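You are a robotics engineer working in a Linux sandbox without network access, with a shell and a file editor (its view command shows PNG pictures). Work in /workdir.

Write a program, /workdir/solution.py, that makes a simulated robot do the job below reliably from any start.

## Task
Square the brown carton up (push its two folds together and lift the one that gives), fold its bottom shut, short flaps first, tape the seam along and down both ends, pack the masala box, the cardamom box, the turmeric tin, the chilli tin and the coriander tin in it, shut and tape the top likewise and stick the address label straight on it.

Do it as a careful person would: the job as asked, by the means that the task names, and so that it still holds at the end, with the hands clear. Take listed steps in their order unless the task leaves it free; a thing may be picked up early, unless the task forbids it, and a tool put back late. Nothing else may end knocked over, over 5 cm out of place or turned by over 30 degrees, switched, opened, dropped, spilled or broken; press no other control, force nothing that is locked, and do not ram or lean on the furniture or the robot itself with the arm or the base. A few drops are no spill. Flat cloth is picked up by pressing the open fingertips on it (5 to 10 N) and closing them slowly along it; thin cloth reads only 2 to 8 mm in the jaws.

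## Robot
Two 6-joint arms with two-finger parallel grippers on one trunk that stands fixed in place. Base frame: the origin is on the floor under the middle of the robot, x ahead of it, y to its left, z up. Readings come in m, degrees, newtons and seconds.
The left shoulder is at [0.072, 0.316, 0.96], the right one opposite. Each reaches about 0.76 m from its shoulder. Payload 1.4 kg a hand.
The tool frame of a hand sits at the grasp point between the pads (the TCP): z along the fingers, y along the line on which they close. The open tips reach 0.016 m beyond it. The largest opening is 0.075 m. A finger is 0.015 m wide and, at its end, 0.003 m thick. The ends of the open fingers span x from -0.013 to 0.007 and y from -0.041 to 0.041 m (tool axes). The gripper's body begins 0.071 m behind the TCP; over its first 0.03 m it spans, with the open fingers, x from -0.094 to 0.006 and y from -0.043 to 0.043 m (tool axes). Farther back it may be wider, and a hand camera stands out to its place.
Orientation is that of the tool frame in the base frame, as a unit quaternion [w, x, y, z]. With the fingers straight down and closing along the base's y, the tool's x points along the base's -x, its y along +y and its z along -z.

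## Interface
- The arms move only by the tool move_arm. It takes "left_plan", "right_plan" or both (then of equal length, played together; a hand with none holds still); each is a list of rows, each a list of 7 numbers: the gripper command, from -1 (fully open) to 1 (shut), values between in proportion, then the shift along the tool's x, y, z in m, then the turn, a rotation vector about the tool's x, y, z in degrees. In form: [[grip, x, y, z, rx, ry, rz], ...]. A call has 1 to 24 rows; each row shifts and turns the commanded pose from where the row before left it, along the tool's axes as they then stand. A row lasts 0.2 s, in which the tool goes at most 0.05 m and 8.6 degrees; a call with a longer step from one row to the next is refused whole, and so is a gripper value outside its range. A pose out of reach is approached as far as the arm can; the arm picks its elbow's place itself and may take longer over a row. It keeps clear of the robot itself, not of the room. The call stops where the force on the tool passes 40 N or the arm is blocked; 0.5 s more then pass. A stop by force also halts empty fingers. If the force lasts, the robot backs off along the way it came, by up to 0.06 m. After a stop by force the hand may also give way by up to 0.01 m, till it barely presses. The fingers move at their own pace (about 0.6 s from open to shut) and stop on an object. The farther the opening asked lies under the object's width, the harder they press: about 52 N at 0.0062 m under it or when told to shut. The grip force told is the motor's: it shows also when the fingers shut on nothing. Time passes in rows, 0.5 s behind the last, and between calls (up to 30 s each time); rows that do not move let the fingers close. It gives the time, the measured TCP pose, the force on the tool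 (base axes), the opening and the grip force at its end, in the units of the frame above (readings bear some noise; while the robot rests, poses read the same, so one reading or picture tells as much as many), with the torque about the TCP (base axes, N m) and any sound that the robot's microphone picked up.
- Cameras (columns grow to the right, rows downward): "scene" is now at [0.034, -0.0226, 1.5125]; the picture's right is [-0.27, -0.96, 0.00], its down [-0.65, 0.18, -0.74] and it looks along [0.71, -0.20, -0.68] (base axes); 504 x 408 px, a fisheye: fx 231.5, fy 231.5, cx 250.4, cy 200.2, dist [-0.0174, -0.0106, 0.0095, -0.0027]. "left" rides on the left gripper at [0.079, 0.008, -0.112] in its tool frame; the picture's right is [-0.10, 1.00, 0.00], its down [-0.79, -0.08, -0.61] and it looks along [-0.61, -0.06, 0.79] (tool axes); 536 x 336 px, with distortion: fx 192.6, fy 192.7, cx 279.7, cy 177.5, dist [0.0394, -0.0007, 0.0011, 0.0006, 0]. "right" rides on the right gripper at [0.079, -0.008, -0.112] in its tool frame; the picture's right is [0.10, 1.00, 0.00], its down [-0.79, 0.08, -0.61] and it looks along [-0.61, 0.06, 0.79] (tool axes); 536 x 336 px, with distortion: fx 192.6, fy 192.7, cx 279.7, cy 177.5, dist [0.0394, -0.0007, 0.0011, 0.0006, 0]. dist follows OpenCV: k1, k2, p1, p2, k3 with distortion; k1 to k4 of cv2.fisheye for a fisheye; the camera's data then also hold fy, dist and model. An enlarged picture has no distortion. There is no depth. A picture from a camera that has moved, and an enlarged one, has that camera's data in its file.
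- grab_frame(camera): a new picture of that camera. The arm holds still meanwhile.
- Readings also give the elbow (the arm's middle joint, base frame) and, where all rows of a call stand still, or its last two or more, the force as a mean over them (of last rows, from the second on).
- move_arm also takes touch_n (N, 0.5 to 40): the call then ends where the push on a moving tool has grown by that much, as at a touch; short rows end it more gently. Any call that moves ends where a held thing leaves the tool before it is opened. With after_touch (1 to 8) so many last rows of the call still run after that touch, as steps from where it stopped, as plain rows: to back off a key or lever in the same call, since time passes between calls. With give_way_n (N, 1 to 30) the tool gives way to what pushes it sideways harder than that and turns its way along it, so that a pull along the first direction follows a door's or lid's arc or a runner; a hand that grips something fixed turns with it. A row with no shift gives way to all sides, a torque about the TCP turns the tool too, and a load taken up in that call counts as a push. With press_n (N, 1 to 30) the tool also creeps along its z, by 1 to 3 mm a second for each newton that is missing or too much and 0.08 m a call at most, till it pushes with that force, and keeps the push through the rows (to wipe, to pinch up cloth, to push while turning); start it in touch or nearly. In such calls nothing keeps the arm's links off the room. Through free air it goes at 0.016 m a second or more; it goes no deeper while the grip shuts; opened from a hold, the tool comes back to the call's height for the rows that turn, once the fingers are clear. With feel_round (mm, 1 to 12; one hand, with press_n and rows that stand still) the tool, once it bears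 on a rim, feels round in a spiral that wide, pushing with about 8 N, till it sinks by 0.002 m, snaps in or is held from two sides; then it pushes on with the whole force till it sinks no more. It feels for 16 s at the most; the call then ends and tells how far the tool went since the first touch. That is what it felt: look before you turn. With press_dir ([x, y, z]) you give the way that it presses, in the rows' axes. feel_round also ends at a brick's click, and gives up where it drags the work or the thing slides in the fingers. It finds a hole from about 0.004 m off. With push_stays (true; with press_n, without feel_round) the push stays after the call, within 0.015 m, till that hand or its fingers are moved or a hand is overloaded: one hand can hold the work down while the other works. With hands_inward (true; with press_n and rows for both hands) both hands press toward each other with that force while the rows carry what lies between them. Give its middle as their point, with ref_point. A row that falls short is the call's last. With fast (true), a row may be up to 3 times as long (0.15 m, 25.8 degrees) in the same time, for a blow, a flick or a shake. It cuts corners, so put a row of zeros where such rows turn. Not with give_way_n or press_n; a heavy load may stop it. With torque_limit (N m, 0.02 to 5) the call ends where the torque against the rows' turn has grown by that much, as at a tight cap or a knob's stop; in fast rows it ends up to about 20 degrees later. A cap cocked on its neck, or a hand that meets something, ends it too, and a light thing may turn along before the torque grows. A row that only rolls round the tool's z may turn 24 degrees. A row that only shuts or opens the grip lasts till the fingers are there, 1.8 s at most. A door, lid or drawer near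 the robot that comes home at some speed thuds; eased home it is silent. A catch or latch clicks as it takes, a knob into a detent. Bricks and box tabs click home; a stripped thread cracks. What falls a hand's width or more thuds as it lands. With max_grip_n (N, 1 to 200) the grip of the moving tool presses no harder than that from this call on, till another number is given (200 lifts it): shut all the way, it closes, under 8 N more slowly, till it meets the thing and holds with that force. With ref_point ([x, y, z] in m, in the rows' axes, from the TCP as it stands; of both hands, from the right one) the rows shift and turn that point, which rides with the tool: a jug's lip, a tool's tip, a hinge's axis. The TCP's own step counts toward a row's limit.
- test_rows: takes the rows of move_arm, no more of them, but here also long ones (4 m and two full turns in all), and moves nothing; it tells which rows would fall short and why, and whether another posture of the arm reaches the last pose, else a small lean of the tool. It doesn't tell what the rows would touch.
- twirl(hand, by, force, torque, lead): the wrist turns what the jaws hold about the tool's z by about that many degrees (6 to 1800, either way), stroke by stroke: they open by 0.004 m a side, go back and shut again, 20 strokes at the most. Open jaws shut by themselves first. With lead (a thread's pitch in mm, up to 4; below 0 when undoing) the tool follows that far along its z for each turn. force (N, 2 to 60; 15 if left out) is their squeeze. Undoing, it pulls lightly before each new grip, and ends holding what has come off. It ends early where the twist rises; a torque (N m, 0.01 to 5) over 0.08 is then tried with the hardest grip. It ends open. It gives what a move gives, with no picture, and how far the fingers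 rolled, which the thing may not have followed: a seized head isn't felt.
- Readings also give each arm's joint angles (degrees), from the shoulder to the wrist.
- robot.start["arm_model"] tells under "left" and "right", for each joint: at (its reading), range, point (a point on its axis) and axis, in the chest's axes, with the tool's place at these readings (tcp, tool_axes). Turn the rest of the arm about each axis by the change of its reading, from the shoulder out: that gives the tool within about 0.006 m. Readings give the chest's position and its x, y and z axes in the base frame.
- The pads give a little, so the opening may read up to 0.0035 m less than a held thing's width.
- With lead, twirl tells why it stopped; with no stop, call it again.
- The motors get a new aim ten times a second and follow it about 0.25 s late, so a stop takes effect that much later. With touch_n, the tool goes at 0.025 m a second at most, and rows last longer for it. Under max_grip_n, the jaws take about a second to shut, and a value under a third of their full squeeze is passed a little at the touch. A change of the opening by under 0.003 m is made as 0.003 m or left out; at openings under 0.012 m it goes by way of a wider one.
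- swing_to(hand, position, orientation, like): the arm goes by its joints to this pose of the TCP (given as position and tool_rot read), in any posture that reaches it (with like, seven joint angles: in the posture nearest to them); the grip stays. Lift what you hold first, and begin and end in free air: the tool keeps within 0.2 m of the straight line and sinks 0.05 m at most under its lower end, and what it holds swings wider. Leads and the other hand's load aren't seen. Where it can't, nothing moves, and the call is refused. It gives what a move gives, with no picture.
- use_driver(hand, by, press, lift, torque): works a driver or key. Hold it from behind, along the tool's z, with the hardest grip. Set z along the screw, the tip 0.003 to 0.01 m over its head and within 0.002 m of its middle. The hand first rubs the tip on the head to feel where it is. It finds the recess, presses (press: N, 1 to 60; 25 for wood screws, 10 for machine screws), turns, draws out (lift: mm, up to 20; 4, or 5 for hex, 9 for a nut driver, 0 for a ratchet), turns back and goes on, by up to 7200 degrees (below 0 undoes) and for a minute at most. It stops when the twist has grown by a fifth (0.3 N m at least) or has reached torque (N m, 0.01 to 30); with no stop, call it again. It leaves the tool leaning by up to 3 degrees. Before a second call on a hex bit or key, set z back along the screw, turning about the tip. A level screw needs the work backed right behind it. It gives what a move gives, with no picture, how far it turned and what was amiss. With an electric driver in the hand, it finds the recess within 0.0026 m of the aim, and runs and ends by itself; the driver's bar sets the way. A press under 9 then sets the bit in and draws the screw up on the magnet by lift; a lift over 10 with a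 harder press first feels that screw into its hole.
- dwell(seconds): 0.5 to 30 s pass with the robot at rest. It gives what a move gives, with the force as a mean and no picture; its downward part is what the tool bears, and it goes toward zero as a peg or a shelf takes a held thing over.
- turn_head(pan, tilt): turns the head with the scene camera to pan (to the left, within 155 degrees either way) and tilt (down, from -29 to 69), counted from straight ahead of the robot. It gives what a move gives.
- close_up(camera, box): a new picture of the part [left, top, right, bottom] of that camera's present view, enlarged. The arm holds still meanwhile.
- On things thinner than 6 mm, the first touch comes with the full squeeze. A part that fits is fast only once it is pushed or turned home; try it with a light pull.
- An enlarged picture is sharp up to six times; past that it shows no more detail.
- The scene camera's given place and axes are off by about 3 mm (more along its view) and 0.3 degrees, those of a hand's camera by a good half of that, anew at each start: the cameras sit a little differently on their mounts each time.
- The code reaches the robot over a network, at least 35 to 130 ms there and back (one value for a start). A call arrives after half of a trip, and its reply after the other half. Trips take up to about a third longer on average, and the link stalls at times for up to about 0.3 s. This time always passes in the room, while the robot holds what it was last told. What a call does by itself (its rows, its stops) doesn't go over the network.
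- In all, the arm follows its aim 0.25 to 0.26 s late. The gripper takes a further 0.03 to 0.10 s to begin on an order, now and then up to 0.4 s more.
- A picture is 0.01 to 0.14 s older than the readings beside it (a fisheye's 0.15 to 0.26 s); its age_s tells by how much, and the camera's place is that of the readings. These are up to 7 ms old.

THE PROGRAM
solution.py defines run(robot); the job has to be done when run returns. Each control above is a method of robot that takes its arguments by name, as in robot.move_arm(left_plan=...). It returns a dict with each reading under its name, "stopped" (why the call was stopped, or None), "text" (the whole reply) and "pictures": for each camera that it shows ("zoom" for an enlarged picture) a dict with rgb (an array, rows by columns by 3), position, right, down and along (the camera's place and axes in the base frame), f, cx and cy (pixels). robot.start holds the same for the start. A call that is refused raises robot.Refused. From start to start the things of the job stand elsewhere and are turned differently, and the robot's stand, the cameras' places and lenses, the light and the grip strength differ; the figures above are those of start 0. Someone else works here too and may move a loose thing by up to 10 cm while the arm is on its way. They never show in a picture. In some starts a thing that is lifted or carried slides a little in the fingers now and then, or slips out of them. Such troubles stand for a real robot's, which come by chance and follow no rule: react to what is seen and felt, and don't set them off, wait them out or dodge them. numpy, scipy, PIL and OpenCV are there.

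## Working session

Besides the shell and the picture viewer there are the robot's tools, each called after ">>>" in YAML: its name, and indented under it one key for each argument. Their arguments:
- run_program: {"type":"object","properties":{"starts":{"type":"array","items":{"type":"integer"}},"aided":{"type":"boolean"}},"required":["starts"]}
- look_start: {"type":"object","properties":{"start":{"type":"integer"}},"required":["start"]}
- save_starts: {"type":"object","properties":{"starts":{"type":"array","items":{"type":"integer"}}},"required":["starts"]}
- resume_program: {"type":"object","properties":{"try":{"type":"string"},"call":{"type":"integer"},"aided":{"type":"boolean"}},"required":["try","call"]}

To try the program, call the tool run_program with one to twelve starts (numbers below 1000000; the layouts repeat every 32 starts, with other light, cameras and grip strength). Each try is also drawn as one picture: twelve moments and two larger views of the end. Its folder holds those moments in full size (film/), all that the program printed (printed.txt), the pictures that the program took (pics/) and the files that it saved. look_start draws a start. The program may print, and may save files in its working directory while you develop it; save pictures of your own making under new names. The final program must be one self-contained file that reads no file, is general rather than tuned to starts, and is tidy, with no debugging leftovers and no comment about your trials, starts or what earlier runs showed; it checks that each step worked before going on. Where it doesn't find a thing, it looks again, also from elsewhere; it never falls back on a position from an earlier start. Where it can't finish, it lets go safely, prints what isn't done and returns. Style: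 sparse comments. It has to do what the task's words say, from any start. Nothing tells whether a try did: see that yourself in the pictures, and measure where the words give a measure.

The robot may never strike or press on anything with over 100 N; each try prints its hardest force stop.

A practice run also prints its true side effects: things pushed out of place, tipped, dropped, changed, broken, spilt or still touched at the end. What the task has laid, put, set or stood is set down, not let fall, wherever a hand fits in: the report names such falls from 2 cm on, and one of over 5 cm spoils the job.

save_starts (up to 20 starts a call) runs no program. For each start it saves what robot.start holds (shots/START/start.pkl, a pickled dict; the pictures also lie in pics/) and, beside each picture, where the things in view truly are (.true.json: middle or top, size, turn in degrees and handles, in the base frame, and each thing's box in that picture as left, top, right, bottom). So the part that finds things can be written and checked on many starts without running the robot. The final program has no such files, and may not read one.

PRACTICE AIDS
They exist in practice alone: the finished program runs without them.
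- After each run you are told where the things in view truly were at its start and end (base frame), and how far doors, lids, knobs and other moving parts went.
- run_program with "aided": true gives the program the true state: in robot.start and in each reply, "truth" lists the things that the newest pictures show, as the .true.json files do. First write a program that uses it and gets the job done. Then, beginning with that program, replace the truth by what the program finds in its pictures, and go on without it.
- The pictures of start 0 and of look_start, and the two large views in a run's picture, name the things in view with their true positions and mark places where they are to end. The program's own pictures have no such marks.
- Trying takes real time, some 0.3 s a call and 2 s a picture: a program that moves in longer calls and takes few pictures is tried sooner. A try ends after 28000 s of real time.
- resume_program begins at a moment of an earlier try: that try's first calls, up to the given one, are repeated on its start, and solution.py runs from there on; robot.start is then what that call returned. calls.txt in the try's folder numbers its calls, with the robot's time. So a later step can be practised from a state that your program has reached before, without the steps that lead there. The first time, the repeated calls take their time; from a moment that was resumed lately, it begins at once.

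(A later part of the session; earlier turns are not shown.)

```bash
cd /workdir/dev; sed -n 401,760p job.py
```

```text
        deep = self.feel({L: self.backstop(pose, 0, 0.018), R: push(0, -0.016, 0, tilt)}, -Z)
        self.floor, fold = TABLE - deep[L], fold - deep[R] * Z
        self.move({L: [self.backstop(pose, 7)], R: [push(7, 0, 0, tilt, 3)]}, step=0.006, rest=1)
        print('deep', deep.values()), st(self, 'touch')  #D
        fold = fold + F[:, 1] * ((R.tip - fold) @ F[:, 1])
        pose = pose + F[:, 1] * ((L.tip - lifted(pose, 0)) @ F[:, 1] - 0.187)
        self.move({L: [self.backstop(pose, f) for f in (14, squeeze, squeeze, squeeze)],
                   R: [push(14, 0, 0.015, tilt), push(squeeze, 0, 0.02, tilt), push(squeeze, 0, 0.022, tilt + 6), push(squeeze, 0, 0.025, tilt + 12)]},
                  step=0.005, turn=2, rest=1, strict=False)
        st(self, 'squeezed'), tr(self, 'now', 'brown carton')  #D
        angles = (22, 38, 55, 72, 88, 72, 55, 40)
        self.move({L: [self.backstop(pose, 6)] * len(angles), R: [arc(a, 8 if k < 2 else 4) for k, a in enumerate(angles)]}, step=0.014)
        tr(self, 'now', 'brown carton')  #D
        self.move({L: [self.backstop(pose, 0, 0.015, 0.004), self.backstop(pose, 0, 0.05, 0.07)], R: [push(0, -0.01, 0.075, 10), push(0, -0.02, 0.16, 10)]}, step=0.02)

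    def overbend(self, most):
        """Shears the tube past square, so that it springs back to square."""
        L, R, pose = self.L, self.R, self.tube.copy()
        F = yawed(pose[2])

        def hook(angle, h=0.0, back=0.0, push=(0, 0, 0)):
            s, c = sincos(angle)
            corner = vec(*pose[:2], TABLE) + F @ vec(0, -0.037 - WIDTH * c - back, WIDTH * s + np.interp(angle, (50, 80), (0, 0.0065)) + h)
            Rh = R.leant(corner + vec(0, 0.02, 0.02), F @ rot(X, np.interp(angle, (70, 110), (30, 20))) @ rot(Y, -10) @ down(), 3)
            ahead, up = Rh[:, 1] @ F[:, 1], Rh[2, 1]
            upper = corner + 0.042 * (ahead + up * min(c / s, up / ahead)) * F[:, 1]
            return (*R.loaded(upper - Rh @ vec(0, 0.021, 0.016), Rh, (F @ push, corner)), opening(0.042))

        start = np.clip(pose[3], 18, 90)
        self.travel({L: self.backstop(pose, 0, 0.025, 0.03), R: hook(start, 0.035, 0.03)})
        self.settle(L, R)
        self.move({L: [self.backstop(pose, 0, 0.02, 0.002), self.backstop(pose, 0, 0, 0.002)], R: [hook(start, 0, 0.03), hook(start, 0, 0.006)]}, step=0.01)
        angles = np.linspace(start, 100, 5)[1:]
        self.move({L: [self.backstop(pose, 3)] * 4, R: [hook(a, push=(0, 3, -np.interp(a, (50, 90), (0, 10)))) for a in angles]}, step=0.014, rest=1)
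        st(self, 'hooked'), tr(self, 'now', 'brown carton')  #D
        pose[:3] += F[:, 1] * np.clip((L.tip - lifted(pose, 0)) @ F[:, 1] - 0.187, 0, 0.02)
        self.move({L: [self.backstop(pose, 0, 0.04, 0.03), self.backstop(pose, 0, 0.13, 0.12)]})
        self.rest(L)
        self.move({R: [hook(a, push=(0, 1, -10)) for a in np.linspace(100, most, 5)[1:]]}, step=0.012, rest=8)
        st(self, 'over', R), tr(self, 'now', 'brown carton')  #D
        self.move({R: [hook(120), hook(100, 0.004), hook(80, 0.01), hook(75, 0.05, 0.03)]}, step=0.016)

    def square(self):
        lifts, bends = [(-4, 23), (-8, 26), (0, 26), (-4, 29), (-4, 26)], [136, 141, 145, 145]
        while lifts and bends:
            if self.tube[3] < 15 or self.tube[3] < 45 and np.linalg.norm((self.tube[:3] - self.flat_goal()) * (1, 1, 0.003)) > 0.06:
                self.persist(self.slide_flat)
                self.clear(self.flat_zones())
                self.attempt(self.lift_fold, *lifts.pop(0))
            else:
                self.clear([slab(self.tube, (0.15, 0.16, 0.2), (0.04, 0.24, 0)), slab(self.tube, (0.29, 0.49, 0.2), (0, 0.025, 0)), BENCH_ZONE])
                self.attempt(self.overbend, bends.pop(0))
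            self.see_tube(self.tube)
            if self.tube[3] > 78:
                return
        raise Failed('the carton does not stay square')


ROLLER = vec(0.1425, -0.0505, 0.029)
CARRY_GRIP = (vec(-0.085, -0.0178, 0.026), down())
TAPE_GRIP = (vec(-0.047, -0.0178, 0.027), rot(Y, -15) @ tool(-Z, X))
GRIPS = [(vec(x, -0.0178, 0.026), yawed(a) @ rot(Y, b) @ rot(X, c) @ down())
         for b in (0, -18, 18, -36, 36) for c in (0, -18, 18) for x in (-0.085, -0.11) for a in (0, 180)]
GUN_BALLS = np.array([(x, -0.0178, 0.029, 0.017) for x in np.linspace(-0.14, -0.03, 6)]
                     + [(0.037 + 0.04 * np.cos(a), 0.0085 + 0.04 * np.sin(a), z, 0.015) for a in np.linspace(0, 6, 12) for z in (0.014, 0.044)]
                     + [(x, y, z, 0.012) for x, y in ((0.1425, -0.0505), (0.12, -0.04), (0.1, -0.03)) for z in (0.011, 0.047)])


def gun_hold(pose, grip, h=0.0):
    return vec(*pose[:2], TABLE + h) + yawed(pose[2]) @ grip[0], yawed(pose[2]) @ grip[1]


class Gunner(Squarer):
    """Handles the tape gun with the right hand."""

    def gun_room(self, poses):
        """At 1 the gun lies well on the table and clear of everything."""
        balls = np.array([placed([GUN_BALLS[:, :3]], k)[0] for k in poses])
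        spare = [np.min([(outside(balls, *k) - GUN_BALLS[:, 3]).min(1) for k in blocks], axis=0) for blocks in
                 (self.blocks['feeder'] + self.blocks['card'], Box(*BENCH, TABLE + HEIGHT).block(0) + self.blocks['carton'])]
        return np.min([spare[0] / 0.016, spare[1] / 0.035, (balls[:, 6:, 0].min(1) - self.edge) / 0.012], axis=0)

    def parking(self):
        """A place for the gun, clear of the carton, at which the hand can take it either way round."""
        poses = np.array([(x, y, a) for x in np.arange(0.3, 0.5, 0.015) for y in np.arange(-0.3, -0.12, 0.015) for a in range(-75, -24, 5)])
        holds = [[np.array(v) for v in zip(*(gun_hold(k, grip, h) for k in poses))] for grip in (CARRY_GRIP, TAPE_GRIP) for h in (0, 0.065)]
        margin = np.min([self.R.margin(*hold) for hold in holds], axis=0)
        worth = np.minimum(margin / 6, self.gun_room(poses)).clip(None, 1.5) - np.linalg.norm(poses[:, :2] - (0.37, -0.24), axis=1)
        for k in np.argsort(-worth)[:60]:
            if worth[k] > 0.2 and self.ease(poses[k], (CARRY_GRIP, TAPE_GRIP)).min() > 0.9:
                print('parking', poses[k], worth[k].round(2))  #D
                return poses[k]
        raise Failed('there is no room for the tape gun')

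    def take_gun(self, grip):
        R = self.R
        p, Rg = gun_hold(self.gun, grip)
        self.travel({R: (p + 0.06 * Z, Rg, opening(0.056))})
        self.settle(R)
        pic = self.without_arms(self.glance(R), 0.002)
        seen = find_gun(pic, lambda q: True, [self.gun])
        off = None if seen is None else Rg.T @ (gun_hold(seen, grip)[0] - p)
        print('gun hover', seen is not None and ((1000 * off).round(), round(wrap(seen[2] - self.gun[2]), 1)))  #D
        if off is None or np.linalg.norm(off) > 0.022 or abs(wrap(seen[2] - self.gun[2])) > 12:
            raise Upset('the tape gun has been moved')
        p = p + 0.7 * lifted(Rg @ off, 0)
        self.go(R, p, step=0.012)
        self.go(R, grip=1, max_grip_n=200)
        st(self, 'gun', R)  #D
        if not 0.015 < R.gap < 0.04:
            raise Upset('the tape gun was missed')
        del self.blocks['gun']
        self.hold_gun(grip)
        self.taping, self.tint, R.put_back = grip is TAPE_GRIP, pic.blue, partial(self.lay_gun, self.gun)
        self.red = self.taping and gun_red(self.in_hand())
        self.go(R, p + 0.06 * Z, step=0.02)

    def in_hand(self):
        return self.without_arms(self.glance(self.R, self.tint), 0.002)

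    def hold_gun(self, grip):
        self.grip, self.R.load = grip, np.c_[(GUN_BALLS[:, :3] - grip[0]) @ grip[1], GUN_BALLS[:, 3]]

    def gun_slid(self):
        """The hand's camera shows the gun as before, as long as the grip holds."""
        if self.taping:
            red = gun_red(pic := self.in_hand())
            print('same grip', round((red & self.red).sum() / (red | self.red).sum(), 2))  #D
            if (red & self.red).sum() < 0.7 * (red | self.red).sum():
                self.red = red
                self.hold_gun(find_grip(pic, self.R.p, self.R.R, self.grip))
                return True

    def on_gun(self, points):
        return self.R.p + (points - self.grip[0]) @ self.grip[1] @ self.R.R.T

    def lay_gun(self, pose):
        R = self.R
        self.gun_slid()
        self.travel({R: gun_hold(pose, self.grip, 0.055)})
        if self.gun_slid():
            self.travel({R: gun_hold(pose, self.grip, 0.055)})
        self.settle(R, within=0.003)
        unsure = self.taping and self.grip is not TAPE_GRIP
        self.go(R, *gun_hold(pose, self.grip, -0.001 - 0.01 * unsure), step=0.01, rest=1, strict=False)
        st(self, 'laid', R)  #D
        R.let_go()
        self.go(R, grip=opening(0.056))
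        self.note_gun(pose)
        self.go(R, R.p + 0.07 * Z, step=0.025)

    def ease(self, pose, grips):
        """How well each grip takes the gun there: at 1 it has all the reach and room that it needs, below 0 too little."""
        p, Q = (np.array(v) for v in zip(*(gun_hold(pose, grip, h) for h in (0, 0.06) for grip in grips)))
        q, margin = self.R.chain.ik(p, Q)
        return np.minimum(margin / 3, self.room(self.R, q, 0.056, ignore=('table', 'gun')) / 0.01 + 1).reshape(2, -1).min(0).clip(None, 1)

    def move_gun(self, goal):
        """Takes the gun to the goal or, if no grip does for both places, a part of the way."""
        here = self.ease(self.gun, GRIPS)
        for share in (1, 0.7, 0.4, 0):
            pose = goal if share == 1 else self.free_place(goal[2], share)
            if (ease := np.minimum(here, self.ease(pose, GRIPS))).max() > 0:
                grip = GRIPS[np.argmax(ease > 0.4 * ease.max())]
                print('gun move', self.gun.round(3), pose.round(3), np.argmax(ease > 0.4 * ease.max()), ease[0].round(2), ease.max().round(2))  #D
                self.take_gun(grip)
                return self.lay_gun(pose)
        raise Failed('the tape gun is out of reach')

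    def free_place(self, yaw, share):
        yaw = self.gun[2] + share * wrap(yaw - self.gun[2])
        poses = np.array([(x, y, yaw) for x in np.arange(0.3, 0.5, 0.02) for y in np.arange(-0.4, -0.12, 0.02)])
        return poses[np.argmax(np.minimum(self.gun_room(poses), 1) - np.linalg.norm(poses[:, :2] - self.park[:2], axis=1))]

    def gun_at(self, goal):
        self.persist(self.rest, self.R)
        self.see_tools()
        return np.linalg.norm(self.gun[:2] - goal[:2]) < 0.015 and abs(wrap(self.gun[2] - goal[2])) < 8

    def bring_gun(self, goal):
        if not self.gun_at(goal):
            self.until(lambda: self.gun_at(goal), 'the tape gun is not in its place', self.move_gun, goal)

    def park_gun(self):
        self.park = self.parking()
        self.bring_gun(self.park)


UPSIDE_RIM, RIM = TABLE + HEIGHT + FLAP, TABLE + HEIGHT + 0.002
WIDE_LOOKS = (((0.45, 0.04), 90), ((0.45, 0.04), 125))


def flap_hold(yaw, pitch):
    """The right hand on a flap that leads off toward yaw, pitched down."""
    F = yawed(yaw) @ rot(Y, pitch)
    z = F @ yawed(35) @ X
    return tool(z, np.cross(z, F[:, 2]))


class Folder(Gunner):
    """Stands the carton up, folds its flaps and turns it over."""

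    def see_box(self, rim, flaps, near=None, span=45):
        near = vec(*self.box.c[:2], self.box.yaw) if near is None else np.array(near)
        for _ in range(2):
            pose = self.search('the carton', ((near[:2] + (0.04, 0), 75), (near[:2], 115)),
                               lambda pic: find_box(pic.ignore(self.whole, self.drawings), near, rim, flaps, span))
            if np.linalg.norm(pose[:2] - near[:2]) < 0.07:
                break
            near[:2] = pose[:2]
        self.note_box(pose, rim)

    def on_box(self, step, *args):
        self.persist(step, *args, review=lambda: self.see_box(self.box.c[2], self.flaps))

    def box_at(self, pose, within, degrees):
        return np.linalg.norm(self.box.c[:2] - pose[:2]) < within and abs(wrap(self.box.yaw - pose[2], 180)) < degrees

    def note_box(self, pose, rim):
        self.box, self.shear, self.flaps = Box(*pose[:3], rim), pose[3], pose[4:]
        self.blocks['carton'] = self.box.block(FLAP * sincos(min(abs(self.flaps)))[1], 0.01 - 2 * FLAP * min(sincos(min(self.flaps))[0], 0))
        err(self, 'box', pose)  #D

    def stands(self):
        """Tells whether the tube stands; if not, it notes where it lies."""
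        def find(pic):
            score = carton_score(pic.ignore(self.whole, self.drawings)) * pic.free
            standing, lying = find_box(pic, vec(*BENCH), UPSIDE_RIM, (0, 0, 0, 0), 90), find_tube(pic, self.tube)
            worth = [-np.inf if standing is None else pic.total(score, box_shape(standing, UPSIDE_RIM)),
                     -np.inf if lying is None else pic.total(score, tube_shape(lying))]
            print('stands', np.round(worth), standing if worth[0] > worth[1] else lying)  #D
            return None if max(worth) < 0 else (worth[0] > worth[1], standing, lying)

        stands, standing, lying = self.search('the carton', WIDE_LOOKS, find)
        if stands:
            self.note_box(standing, UPSIDE_RIM)
        else:
            self.see_tube(lying)
        return stands

    def take_flap(self, edge, yaw, pitch):
        R, hold, lying = self.R, flap_hold(yaw, pitch), pitch < 60
        g = edge + 0.014 * (yawed(yaw) @ X if lying else -Z)
        self.travel({R: (g - 0.055 * hold[:, 2], hold, opening(0.05))})
        self.settle(R, within=0.003)
        self.go(R, g + 0.008 * lying * Z, step=0.012)
        self.move({R: [(g + h * lying * pitch / 22 * Z, hold, grip) for h, grip in ((0.013, 0.4), (0.019, 0.9), (0.021, 1))]}, max_grip_n=200, rest=2)
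        st(self, 'flap', R), tr(self, 'now', 'brown carton'), print('pitch', pitch)  #D
        if not 0.0008 < R.gap < 0.008:
            raise Upset('the flap was missed')
        return g

    def stand_up(self, edge, yaw, end):
        """Takes the lying carton by the edge of its upper flap and raises it till it hangs over end."""
        def room(pitch):
            hold = flap_hold(yaw, pitch)
            return self.room(self.R, self.R.chain.ik(edge + 0.008 * Z - 0.03 * hold[:, 2], hold)[0], 0.05, ignore=('carton',))[0]

        low = next((a for a in range(22, 40, 3) if room(a) > 0.014), 40)
        g = self.take_flap(edge, yaw, low)
        top = max(g[2] + 0.07, end[2] + 0.04)
        steps = ((0.1, g[2] + 0.013 + low / 1000, low + 2), (0.35, (g[2] + 2 * top) / 3, max(low + 2, 32)), (0.6, top, 48), (0.85, top, 68), (1, end[2] + 0.012, 88))
        self.move({self.R: [(lifted(g + (end - g) * s, z), flap_hold(yaw + (-25 - yaw) * s, pitch)) for s, z, pitch in steps]}, step=0.016, turn=5)
        st(self, 'hung', self.R), tr(self, 'now', 'brown carton')  #D

    def set_down(self, edge, yaw):
        """Sets the hanging carton down with the held flap's edge there, facing yaw."""
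        R, hold = self.R, flap_hold(yaw, 88)
        self.go(R, edge + 0.012 * Z, hold, step=0.016, turn=6)
        self.settle(R, within=0.004)
        self.go(R, edge - 0.016 * Z, step=0.008, touch_n=22, strict=False)
        st(self, 'set', R), tr(self, 'now', 'brown carton')  #D
        self.go(R, grip=opening(0.04))
        self.blocks['carton'] = Box(*BENCH, edge[2]).block(0, 0.01)
        self.go(R, R.cp - 0.05 * hold[:, 2])
        self.rest()

    def raise_tube(self):
        s, c = sincos(self.tube[3])
        edge = vec(*self.tube[:2], TABLE + 0.002) + yawed(self.tube[2]) @ vec(-HEIGHT / 2 - FLAP, 0.085 - WIDTH * c, WIDTH * s)
        goal = Box(*BENCH, UPSIDE_RIM)
        self.stand_up(edge, self.tube[2], vec(0.44, 0.01, UPSIDE_RIM + FLAP))
        self.set_down(goal.at(-0.01, -WIDTH / 2, FLAP), heading(-goal.n))

    def stand_tube(self):
        self.see_tube(self.tube)
        for _ in range(4):
            if self.tube[3] < 65:
                self.square()
            self.attempt(self.raise_tube)
            if self.stands():
                return
        raise Failed('the carton could not be stood up')

    def fetch_box(self):
        """Carries the standing carton back to its place by one of its flaps."""
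        def flaps(box, shear):
            across = yawed(-shear) @ box.n
            return [(box.at(h=FLAP) + s * half, heading(s * out)) for s in (1, -1)
                    for half, out in ((across * WIDTH / 2, box.n), (box.t * LENGTH / 2, np.cross(Z, across)))]

        def lean(edge, yaw):
            Q = self.R.leant(edge, flap_hold(yaw, 88), 1)
            return np.linalg.norm(turn_between(Q, flap_hold(yaw, 88))) + 90 * (self.R.margin(edge, Q) < 0)

        now, goal = flaps(self.box, self.shear), flaps(Box(*BENCH, self.box.c[2]), self.shear)
        ways = [(a, b) for i, a in enumerate(now) for b in goal[i % 2::2]]
        start, end = min(ways, key=lambda w: lean(*w[0]) + lean(*w[1]) + abs(wrap(w[0][1] - w[1][1])) / 30)
        print('fetch', mm(start[0]), round(start[1]), round(end[1]), round(lean(*start)), round(lean(*end)))  #D
        if lean(*start) + lean(*end) > 35:
            raise Failed('the carton is out of reach')
        grip = self.take_flap(*start, 88)
        self.move({self.R: [(grip + 0.026 * Z,), ((grip + end[0]) / 2 + 0.019 * Z, flap_hold(start[1] + wrap(end[1] - start[1]) / 2, 88))]}, step=0.016, turn=6)
        self.set_down(*end)

    def shear_back(self):
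        """Holds both long flaps, carries the tube to its place and bends it a little past square."""
        L, R = self.L, self.R
        rim, past = self.box.c[2], np.clip(0.9 * self.shear + 9 * np.sign(self.shear), -35, 35) * (abs(self.shear) > 2.5)
        now, goal = vec(*self.box.c[:2], self.box.yaw, self.shear), vec(*BENCH, -past)

        def holds(pose, back=0.0, gap=0.0):
            box = Box(*pose[:3], rim + FLAP - 0.016)
            half = (WIDTH / 2 + 0.001) * yawed(-pose[3]) @ box.n
            hands = {L: (box.c + half, tool(-Z - 0.6 * box.t - 0.1 * box.n, box.t)), R: (box.c - half, flap_hold(box.yaw - 270, 95))}
            return {a: (p - back * Q[:, 2], Q, opening(gap)) for a, (p, Q) in hands.items()}

        self.travel(holds(now, 0.055, 0.045))
        self.settle(L, R, within=0.003)
        self.play(holds(now, 0, 0.045), step=0.014)
        self.play(holds(now), max_grip_n=200)
        st(self, 'both'), tr(self, 'now', 'brown carton')  #D
        if not all(0.0008 < a.gap < 0.008 for a in (L, R)):
            raise Upset('a flap was missed')
        self.play(*(holds(now + (goal - now) * s) for s in (0.25, 0.5, 0.75, 1)), step=0.012, turn=4, rest=3)
        st(self, 'bent'), tr(self, 'now', 'brown carton')  #D
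        self.play(holds((*BENCH, 0)), step=0.012, rest=1)
        self.play(holds((*BENCH, 0), 0, 0.035))
        self.blocks['carton'] = Box(*BENCH, rim).block(FLAP, 0.01)
        self.play(holds((*BENCH, 0), 0.055, 0.035))
        self.move({a: [(a.cp + 0.03 * Z,)] for a in (L, R)})

    def true_tube(self, flaps, slack=1):
        """A little shear may stay: the short flaps take it out as they go in."""
        for k in range(6):
            if abs(self.shear) < 3.5 * slack + 3 * k and self.box_at(BENCH, 0.02 * slack, 6 * slack):
                return
            self.attempt(self.shear_back if self.box_at(BENCH, 0.07, 28) else self.fetch_box)
            self.see_box(self.box.c[2], flaps, BENCH, 90)
        if abs(self.shear) > 20 or not self.box_at(BENCH, 0.04 * slack, 12 * slack):
            raise Failed('the carton does not stay square and in its place')

    def crease(self, k):
        """Pinches a flap and tips it in. A mere push would shear the empty tube flat or slide it away."""
        box, side, arm = self.box, (-1) ** k, self.R if k < 2 else self.L
        wall = Box(*box.at(side * LENGTH / 2)[:2], box.yaw - self.shear, UPSIDE_RIM)

        def hold(angle, back=0.0, gap=0.0):
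            s, c = sincos(angle)
            along = c * Z - s * side * (wall.t if k < 2 else box.n)
```

```bash
cd /workdir/dev; sed -n 761,1110p job.py
```

```text
            if k < 2:
                p, Q = wall.at(0, 0.005) + 0.062 * along, tool(np.interp(angle, (0, 55), (0.95, 0.7)) * wall.n - along, -wall.n)
            else:
                p, Q = box.at(0.088, side * WIDTH / 2) + 0.058 * along, tool(-box.t - 0.33 * along, -along)
            return p - 0.004 * Z - back * Q[:, 2], Q, opening(gap)

        self.travel({arm: hold(self.flaps[k], 0.06, 0.045)})
        self.settle(arm, within=0.003)
        self.go(arm, *hold(self.flaps[k], 0, 0.045), step=0.014)
        self.go(arm, grip=1, max_grip_n=200)
        if not 0.0008 < arm.gap < 0.008:
            raise Upset('a flap was missed')
        self.move({arm: [hold(a) for a in np.linspace(self.flaps[k], 57, 5)[1:]]}, turn=5, rest=1)
        st(self, 'crease', arm), tr(self, 'now', 'brown carton')  #D
        self.move({arm: [hold(42), hold(30)]}, turn=5)
        tr(self, 'now', 'brown carton')  #D
        self.go(arm, *hold(28, 0, 0.035))
        tr(self, 'now', 'brown carton')  #D
        self.go(arm, *hold(25, 0.06, 0.035))
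        tr(self, 'now', 'brown carton')  #D

    def creased(self, k, flaps, tries):
        self.flaps[k] = 0
        for _ in range(tries):
            self.attempt(self.crease, k)
            self.see_box(UPSIDE_RIM, flaps)
            if self.flaps[k] > 12:
                return True

    def crease_flaps(self):
        self.true_tube((0, 0, 0, 0), 3)
        if not (self.creased(0, (20, 0, 0, 0), 3) and self.creased(1, (20, 20, 0, 0), 3)):
            raise Failed('the short flaps do not fold')
        self.true_tube((20, 20, 0, 0))

    def flap_pose(self, arm, short, angle, face=1, force=0.0):
        """The shut fingertips on the flap of that arm's side, from outside (face 1) or from inside."""
        t, n = self.box.t, self.box.n
        inward = -arm.side * (t if short else n)
        aside = np.interp(angle, (0, 45), (0, 0.035)) * (arm.side > 0 and self.box.c[2] == RIM)
        hinge = self.box.c - (inward * LENGTH / 2 + 0.012 * n if short else inward * WIDTH / 2 + aside * t)
        if short and arm.side > 0:
            R = tool(-Z + np.interp(angle, (30, 120), (0.7, 0.45)) * inward, t)
        elif short:
            R = tool(-Z + np.interp(angle, (-30, 0, 120), (0.95, 0.75, 0.45)) * n, -n)
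        else:
            R = tool(-Z + (0.8 * inward - 0.7 * t if arm.side > 0 else 0.6 * inward - 0.1 * t), t)
        s, c = sincos(angle)
        along, normal = s * inward + c * Z, face * (s * Z - c * inward)
        tip = hinge + 0.054 * along + 0.006 * normal
        if face * angle < 0:
            tip = hinge + FLAP * along - 0.02 * Z - 0.006 * face * inward
        return fingertip(arm, tip, arm.leant(tip - 0.016 * R[:, 2], R, 2), -force * normal)

    def bar_pose(self, h):
        """The slanted back of the right fingers level over both short flaps."""
        R = rot(self.box.t, -5) @ tool(-Z - 0.79 * self.box.t, -self.box.t)
        return self.box.at(-0.058, -0.027, h) - R @ vec(-0.005, 0, 0.016), R, 1

    def reach_flaps(self, arms, short, angle, face=1):
        goal = {a: self.flap_pose(a, short, angle, face) for a in arms}
        over = {a: lifted(p, self.box.c[2] + 0.11) for a, (p, R, _) in goal.items()}
        self.travel({a: (over[a], a.leant(over[a], goal[a][1]), 1) for a in arms})
        self.settle(*arms, within=0.006)
        self.move({a: [goal[a]] for a in arms}, step=0.02)
        st(self, 'reached', *arms)  #D
        self.settle(*arms, within=0.005)

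    def sweep(self, arms, short, start, end, face=1, force=0.0):
        start = np.broadcast_to(start, len(arms))
        angles = np.linspace(start, end, 2 + int(np.abs(end - start).max() / 15))[1:]
        self.move({a: [self.flap_pose(a, short, k, face, force) for k in ks] for a, ks in zip(arms, angles.T)}, step=0.016, rest=int(force > 0))

    def rise(self, *arms):
        self.move({a: [(p := lifted(a.cp, self.box.c[2] + 0.11), a.leant(p, a.cR))] for a in arms})

    def fold_short(self):
        arms, start = (self.L, self.R), np.clip(min(self.flaps[:2]) - 15, -65, 3)
        self.reach_flaps(arms, True, start)
        self.sweep(arms, True, start, 125, force=2)
        tr(self, 'now', 'brown carton'), print('short', [self.box.local(a.tip).round(3) for a in arms])  #D
        self.sweep(arms, True, 125, 50)
        self.rise(*arms)
        tr(self, 'now', 'brown carton')  #D

    def press_home(self, *arms):
        """A finger that has missed its flap meets nothing at the rim."""
        self.sweep(arms, False, 75, 93, force=10)
        st(self, 'shut'), tr(self, 'now', 'brown carton')  #D
        if not all(a.p[2] - a.cp[2] > 0.007 for a in arms):
            self.sweep(arms, False, 93, 35)
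            self.rise(*arms)
            raise Upset('a long flap has not gone home')

    def press_long(self):
        """Presses both long flaps home and lets them spring back."""
        arms = (self.L, self.R)
        self.press_home(*arms)
        self.sweep(arms, False, 93, 35)
        self.rise(*arms)
        self.blocks['carton'] = self.box.block(0.055, 0.01)
        self.rest()
        self.see_box(self.box.c[2], (90, 90, 50, 50))

    def nip(self, end):
        """Squeezes a short flap flat against the inside of its wall, so that it springs back level."""
        R, Q = self.R, tool(-Z + 0.35 * self.box.n, -self.box.n)

        def straddle(h, gap=0.06, off=0.0):
            p = self.box.at(end * (LENGTH / 2 + 0.002 + off - gap / 2), -0.005, h) - 0.016 * Q[:, 2]
            return p, R.leant(p, Q, 3), opening(gap)

        self.travel({R: straddle(0.095, off=0.01)})
        self.go(R, *straddle(0.045, off=0.01))
        self.settle(R, within=0.003)
        self.move({R: [straddle(-0.01, off=0.01), straddle(-0.042, off=0.002)]}, step=0.012)
        self.move({R: [straddle(-0.042, gap) for gap in (0.045, 0.03, 0.018, 0.012)]}, max_grip_n=200, rest=2, strict=False)
        self.go(R, grip=opening(0.005), rest=2, strict=False)
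        doubled = R.gap > 0.0062
        st(self, 'nip', R), print('squeeze', R.squeeze), tr(self, 'now', 'brown carton')  #D
        self.move({R: [straddle(-0.04, 0.03), straddle(-0.03, 0.05, 0.004), straddle(0.01, off=0.01), straddle(0.095)]}, step=0.02)
        tr(self, 'now', 'brown carton')  #D
        if not doubled:
            raise Upset('a short flap was missed')

    def fold_long(self):
        arms, start = (self.L, self.R), min(*self.flaps[2:], 30) - 22
        self.reach_flaps(arms, False, start)
        self.sweep(arms, False, start, 75, force=3)
        tr(self, 'now', 'brown carton'), print('long', [self.box.local(a.tip).round(3) for a in arms])  #D
        self.press_long()

    def tuck_short(self, flaps, mend):
        """Folds the short flaps in. If a finger misses, the other one shoves the carton."""
        for _ in range(4):
            before = vec(*self.box.c[:2], self.box.yaw)
            self.attempt(self.fold_short)
            self.see_box(self.box.c[2], flaps)
            if self.box_at(before, 0.02, 10) and min(self.flaps[:2]) > 5:
                return
            print('AGAIN moved')  #D
            mend()
        raise Failed('the short flaps do not fold')

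    def shut_short(self):
        """The short flaps have to lie level, or they jam the long ones."""
        self.tuck_short((50, 50, 0, 0), lambda: self.true_tube((50, 50, 0, 0), 1.5))
        for end in (-1, 1):
            self.on_box(self.nip, end)
            self.on_box(self.rest)
            self.see_box(UPSIDE_RIM, (90, 90, 0, 0))
        self.true_tube((90, 90, 0, 0), 1.4)

    def shut_bottom(self):
        for again in range(3):
            if again:
                self.true_tube((20, 20, 0, 0))
                self.shut_short()
            if all(self.creased(k, (90, 90, 0, 0), 2) for k in (2, 3)):
                return self.on_box(self.fold_long)
        raise Failed('the long flaps do not fold')

    def into_reach(self):
        self.place_box((*BENCH[:2], 150), 0.06, 8)

    def shut_top(self):
        self.into_reach()
        self.tuck_short((15, 15, *self.flaps[2:]), self.into_reach)
        self.flaps[:2] = 65
        self.on_box(self.fold_long_over)

    def fold_long_over(self):
        """The goods stop the short flaps, so the right hand holds them down while the far flap goes over them."""
        self.into_reach()
        if self.flaps[2] > 30:
            return self.fold_long()
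        L, R, box = self.L, self.R, self.box
        start = np.clip(min(self.flaps[2:]) - 20, -65, 0)
        self.reach_flaps((L,), False, start)
        self.travel({R: self.bar_pose(0.1)})
        self.move({R: [self.bar_pose(0.05)]})
        self.settle(R)
        self.move({R: [self.bar_pose(-0.004)]}, step=0.012, rest=1)
        tr(self, 'now', 'brown carton')  #D
        self.sweep((L,), False, start, 54, force=3)
        st(self, 'long'), tr(self, 'now', 'brown carton')  #D
        self.move({R: [self.bar_pose(0.055)]}, step=0.025)
        self.move({R: [self.bar_pose(0.085), self.bar_pose(0.12)], L: [self.flap_pose(L, False, a, 1, 3) for a in (62, 75)]}, step=0.02)
        self.press_home(L)
        self.blocks['carton'] = box.block(0.07, 0.01)
        self.reach_flaps((R,), False, start)
        self.sweep((R,), False, start, 75, force=3)
        self.press_long()

    def pinch_way(self, arm, tips, inward):
        """The best way to hold the shut fingers while their tip goes along these points on a wall."""
        ways = np.array([tool(-Z + k * inward + j * np.cross(Z, inward), yawed(a) @ X) for k in (0.5, 0.9) for j in (0, -0.7, 0.7) for a in range(0, 360, 30)])
        q, margin = zip(*(arm.chain.ik(tip - 0.016 * ways[:, :, 2], ways) for tip in tips))
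        room = np.minimum(self.room(arm, q[0], 0), self.room(arm, q[-1], 0, ignore=('carton',)))
        return ways[np.argmax(np.minimum(np.min(margin, axis=0), 20) + 1000 * np.minimum(room, 0.012))]

    def steer_box(self, goal, on_the_spot):
        """Slides the closed carton toward the goal between two fingertips. To turn it on the spot, they push near opposite corners."""
        now, rim = vec(*self.box.c[:2], self.box.yaw), self.box.c[2]
        by = vec(*(goal[:2] - now[:2]) * (not on_the_spot), np.clip(wrap(goal[2] - now[2], 180), -65, 65))
        across = 90 if on_the_spot else 90 * round((80 - now[2] - by[2] / 2) / 90)
        across += 180 * (sincos(now[2] + by[2] / 2 + across + 30)[0] < 0)
        half, lever, squeeze = (WIDTH if across % 180 else LENGTH) / 2, 0.075 * np.sign(by[2]) * on_the_spot, 0.6 if on_the_spot else 8

        def out(arm, s):
            return arm.side * yawed(now[2] + s * by[2] + across) @ X

        def tip(arm, s, off=0.0):
            return lifted(now + s * by, rim - 0.03) + (half + 0.003 + off) * out(arm, s) + lever * np.cross(Z, out(arm, s))

        hands = {a: self.pinch_way(a, [tip(a, 0, 0.02), tip(a, 0.5), tip(a, 1, 0.03)], -out(a, 0.5)) for a in (self.L, self.R)}

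        def pinch(s, off=0.0, force=0.0):
            return {a: fingertip(a, tip(a, s, off), R, -force * out(a, s)) for a, R in hands.items()}

        self.travel(pinch(0, 0.035))
        self.settle(self.L, self.R, within=0.004)
        self.play(pinch(0, 0, squeeze), step=0.012)
        st(self, 'pinch'), tr(self, 'brown carton')  #D
        self.play(*(pinch(s, 0, squeeze) for s in np.linspace(0, 1, 6)[1:]), step=0.012, rest=1)
        st(self, 'steered'), tr(self, 'brown carton')  #D
        self.play(pinch(1, 0.035), step=0.018)
        self.note_box(vec(*(now + by), 0, *self.flaps), rim)

    def place_box(self, goal, within, degrees, suits=lambda: True):
        for _ in range(6):
            if self.box_at(goal, within, degrees) and suits():
                return
            flaps = self.flaps
            self.attempt(self.steer_box, np.array(goal), self.box_at(goal, min(within, 0.03), 90) and suits())
            self.see_box(self.box.c[2], flaps, (*self.box.c[:2], goal[2]), 90)
        if not self.box_at(goal, 1.6 * within, 1.6 * degrees):
            raise Failed('the carton could not be slid into its place')

    def clamp(self, centre, yaw, roll, force=0.0, off=0.0):
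        """The open left fingertips and the shut right ones on the long walls, rolled with the carton."""
        n = yawed(yaw - 90) @ X
        left, right = (centre + s * (WIDTH / 2 + 0.0015 + off) * n for s in (1, -1))
        Rl, Rr = tool(rot(n, roll - 82) @ -Z - n, -n), tool(rot(n, roll - 58) @ -Z + n, n) @ rot(Z, -90)
        return {self.L: (*self.L.loaded(left - Rl @ (0.005, 0, 0.016), Rl, (-force * n, left)), opening(0.055)),
                self.R: (*self.R.loaded(right - Rr @ (0, 0, 0.017), Rr, (force * n, right)), 1)}

    def roll_over(self):
        """Takes the carton between the hands and lays it on its far end, the open side toward the robot."""
        self.place_box((BENCH[0] + 0.01, BENCH[1], 154), 0.03, 13)
        box, yaw = self.box, 168
        ahead, n = -yawed(yaw) @ X, yawed(yaw - 90) @ X
        middle, foot = box.at(h=0.001 - HEIGHT / 2), vec(max(0.325, self.edge + 0.025), 0.035, TABLE)

        def rolled(angle):
            return foot + rot(n, angle) @ ((FLAP + HEIGHT / 2) * Z - (LENGTH / 2 + 0.002) * ahead)

        self.travel(self.clamp(middle, box.yaw, 0, 0, 0.04))
        self.play(self.clamp(middle, box.yaw, 0, 0, 0.02), step=0.02)
        self.settle(self.L, self.R)
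        self.play(self.clamp(middle, box.yaw, 0, 11), step=0.006, turn=2, rest=1)
        st(self, 'clamp'), tr(self, 'brown carton'), print('slack', (self.L.tip - self.R.tip) @ box.n - WIDTH)  #D
        way = [(lifted(middle + (rolled(70) - middle) * s, middle[2] + h), box.yaw + (yaw - box.yaw) * s, 70 * s)
               for s, h in ((0, 0.048), (0.25, 0.07), (0.5, 0.083), (0.75, 0.083), (1, 0.06))]
        self.play(*(self.clamp(*w, 13) for w in way), step=0.012, turn=4)
        st(self, 'aloft'), tr(self, 'brown carton')  #D
        self.play(*(self.clamp(rolled(a), yaw, a, 13) for a in (70, 80, 90)), step=0.012, turn=4)
        self.play(*(self.clamp(rolled(90), yaw, 85, 0, off) for off in (0.025, 0.045)), step=0.012)
        self.note_upended(vec(*(foot + (FLAP + HEIGHT) / 2 * ahead)[:2], yaw - 180))
        print('lying', self.lying)  #D
        st(self, 'rolled'), tr(self, 'now', 'brown carton')  #D

    def note_upended(self, pose):
        self.lying, self.blocks['carton'] = pose, [slab(pose, (FLAP + HEIGHT, WIDTH + 0.005, LENGTH + 0.005))]

    def stand_upright(self):
        goal = Box(*BENCH, RIM)
        edge = lifted(self.lying, TABLE + LENGTH + 0.002) - yawed(self.lying[2]) @ X * (FLAP + HEIGHT) / 2
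        self.stand_up(edge, self.lying[2], goal.at(-LENGTH / 2, 0, FLAP + 0.02))
        self.set_down(goal.at(-LENGTH / 2, 0, FLAP), heading(-goal.t))

    def posture(self, pic):
        """The outline is much the same in all three postures; the top is taped, plain or open."""
        pic.ignore(self.whole, self.drawings)
        shut, lying = find_box(pic, vec(*BENCH), UPSIDE_RIM, (90, 90, 90, 90), 90), find_upended(pic, vec(self.edge + 0.14, 0.02, -12))
        if shut is not None and np.median(tape_along(pic, shut, UPSIDE_RIM)) > 0.12:
            self.note_box(shut, UPSIDE_RIM)
            return 'upside down'
        if lying is not None and evenly_lit(pic, placed([CORNERS * (0.15, 0.12, 0)], lying, TABLE + LENGTH)):
            self.note_upended(lying)
            return 'on end'
        if (upright := find_box(pic, vec(*BENCH), RIM, (0, 0, 0, 0), 90)) is not None:
            self.note_box(upright, RIM)
            return 'upright'

    def turn_over(self):
        posture = 'upside down'
        for _ in range(8):
            self.attempt(self.stand_upright if posture == 'on end' else self.roll_over)
            posture = self.search('the carton', WIDE_LOOKS, self.posture)
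            print('POSTURE', posture)  #D
            if posture == 'upright':
                return
        raise Failed('the carton could not be turned over')

    def spread(self, short):
        """Bends a pair of flaps outward. The farther a flap is bent, the harder it is to push back."""
        arms, angles = (self.L, self.R), vec(-88 if short else -48, -88)
        self.reach_flaps(arms, short, 22, -1)
        self.sweep(arms, short, 22, angles, -1, 1)
        st(self, 'spread'), tr(self, 'now', 'brown carton')  #D
        self.sweep(arms, short, angles, -10, -1)
        self.rise(*arms)
        self.blocks['carton'] = self.box.block(0.07, 0.11)

    def spread_flaps(self):
        self.true_tube((0, 0, 0, 0))
        for short in (False, True):
            self.on_box(self.spread, short)
        self.on_box(self.rest)
        self.see_box(RIM, (-30, -40, -25, -28))


STRIP = np.array([(x, y, z) for x, y in ((0.079, 0.0439), (0.1517, -0.0428), (0.1545, -0.0505), (0.151, -0.059)) for z in (0.005, 0.053)])
TAPING = (0.435, 0.008, 152.0)
WALL, OVER, TAIL = LENGTH / 2 + 0.014, 0.012, -0.04


class Taper(Folder):
    """Steers the gun's roller in the seam's plane: s along the seam, h over the top, with the handle leant ahead."""

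    def gun_pose(self, s, h, lean, along=0.0, onto=0.0):
        box, (sin, cos) = self.box, sincos(lean)
        G = np.column_stack([-Z * cos - box.t * sin, Z * sin - box.t * cos, -box.n])
        r = box.at(*(self.shift + (s, 0.0008 * abs(along), h)))
        return self.R.loaded(r + G @ (self.grip[0] - ROLLER), G @ self.grip[1], (along * box.t - onto * Z, r), (5 * Z, r - G @ (0.12, -0.05, 0)))

    def roll(self, *way, step=0.01):
        self.move({self.R: [self.gun_pose(*w) for w in way]}, step=step, turn=4, rest=1, strict=False)
        at = self.box.local(self.on_gun(ROLLER)) - self.shift
        if way[-1][3:4] != (-1.5,) or 'snap' in self.heard: print('roll', mm(way[-1][:2]), *way[-1][2:], 'at', mm(at), 'F', mm(self.box.local(self.box.c + self.R.force) / 1000), gunerr(self), self.last.get('heard', ''))  #D
        self.R.trim = self.R.trim - 0.5 * at[1] * self.box.n
        return at

    def hover(self, s, h, lean):
        at = self.roll((s, h, lean), step=0.015)
        self.R.trim = self.R.trim - (at[0] - s) * self.box.t - 0.6 * (at[2] - h) * Z

    def sight_roller(self):
        """The arm bends, so the roller is not where its readings put it. A touch on the table and a look tell where it is."""
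```

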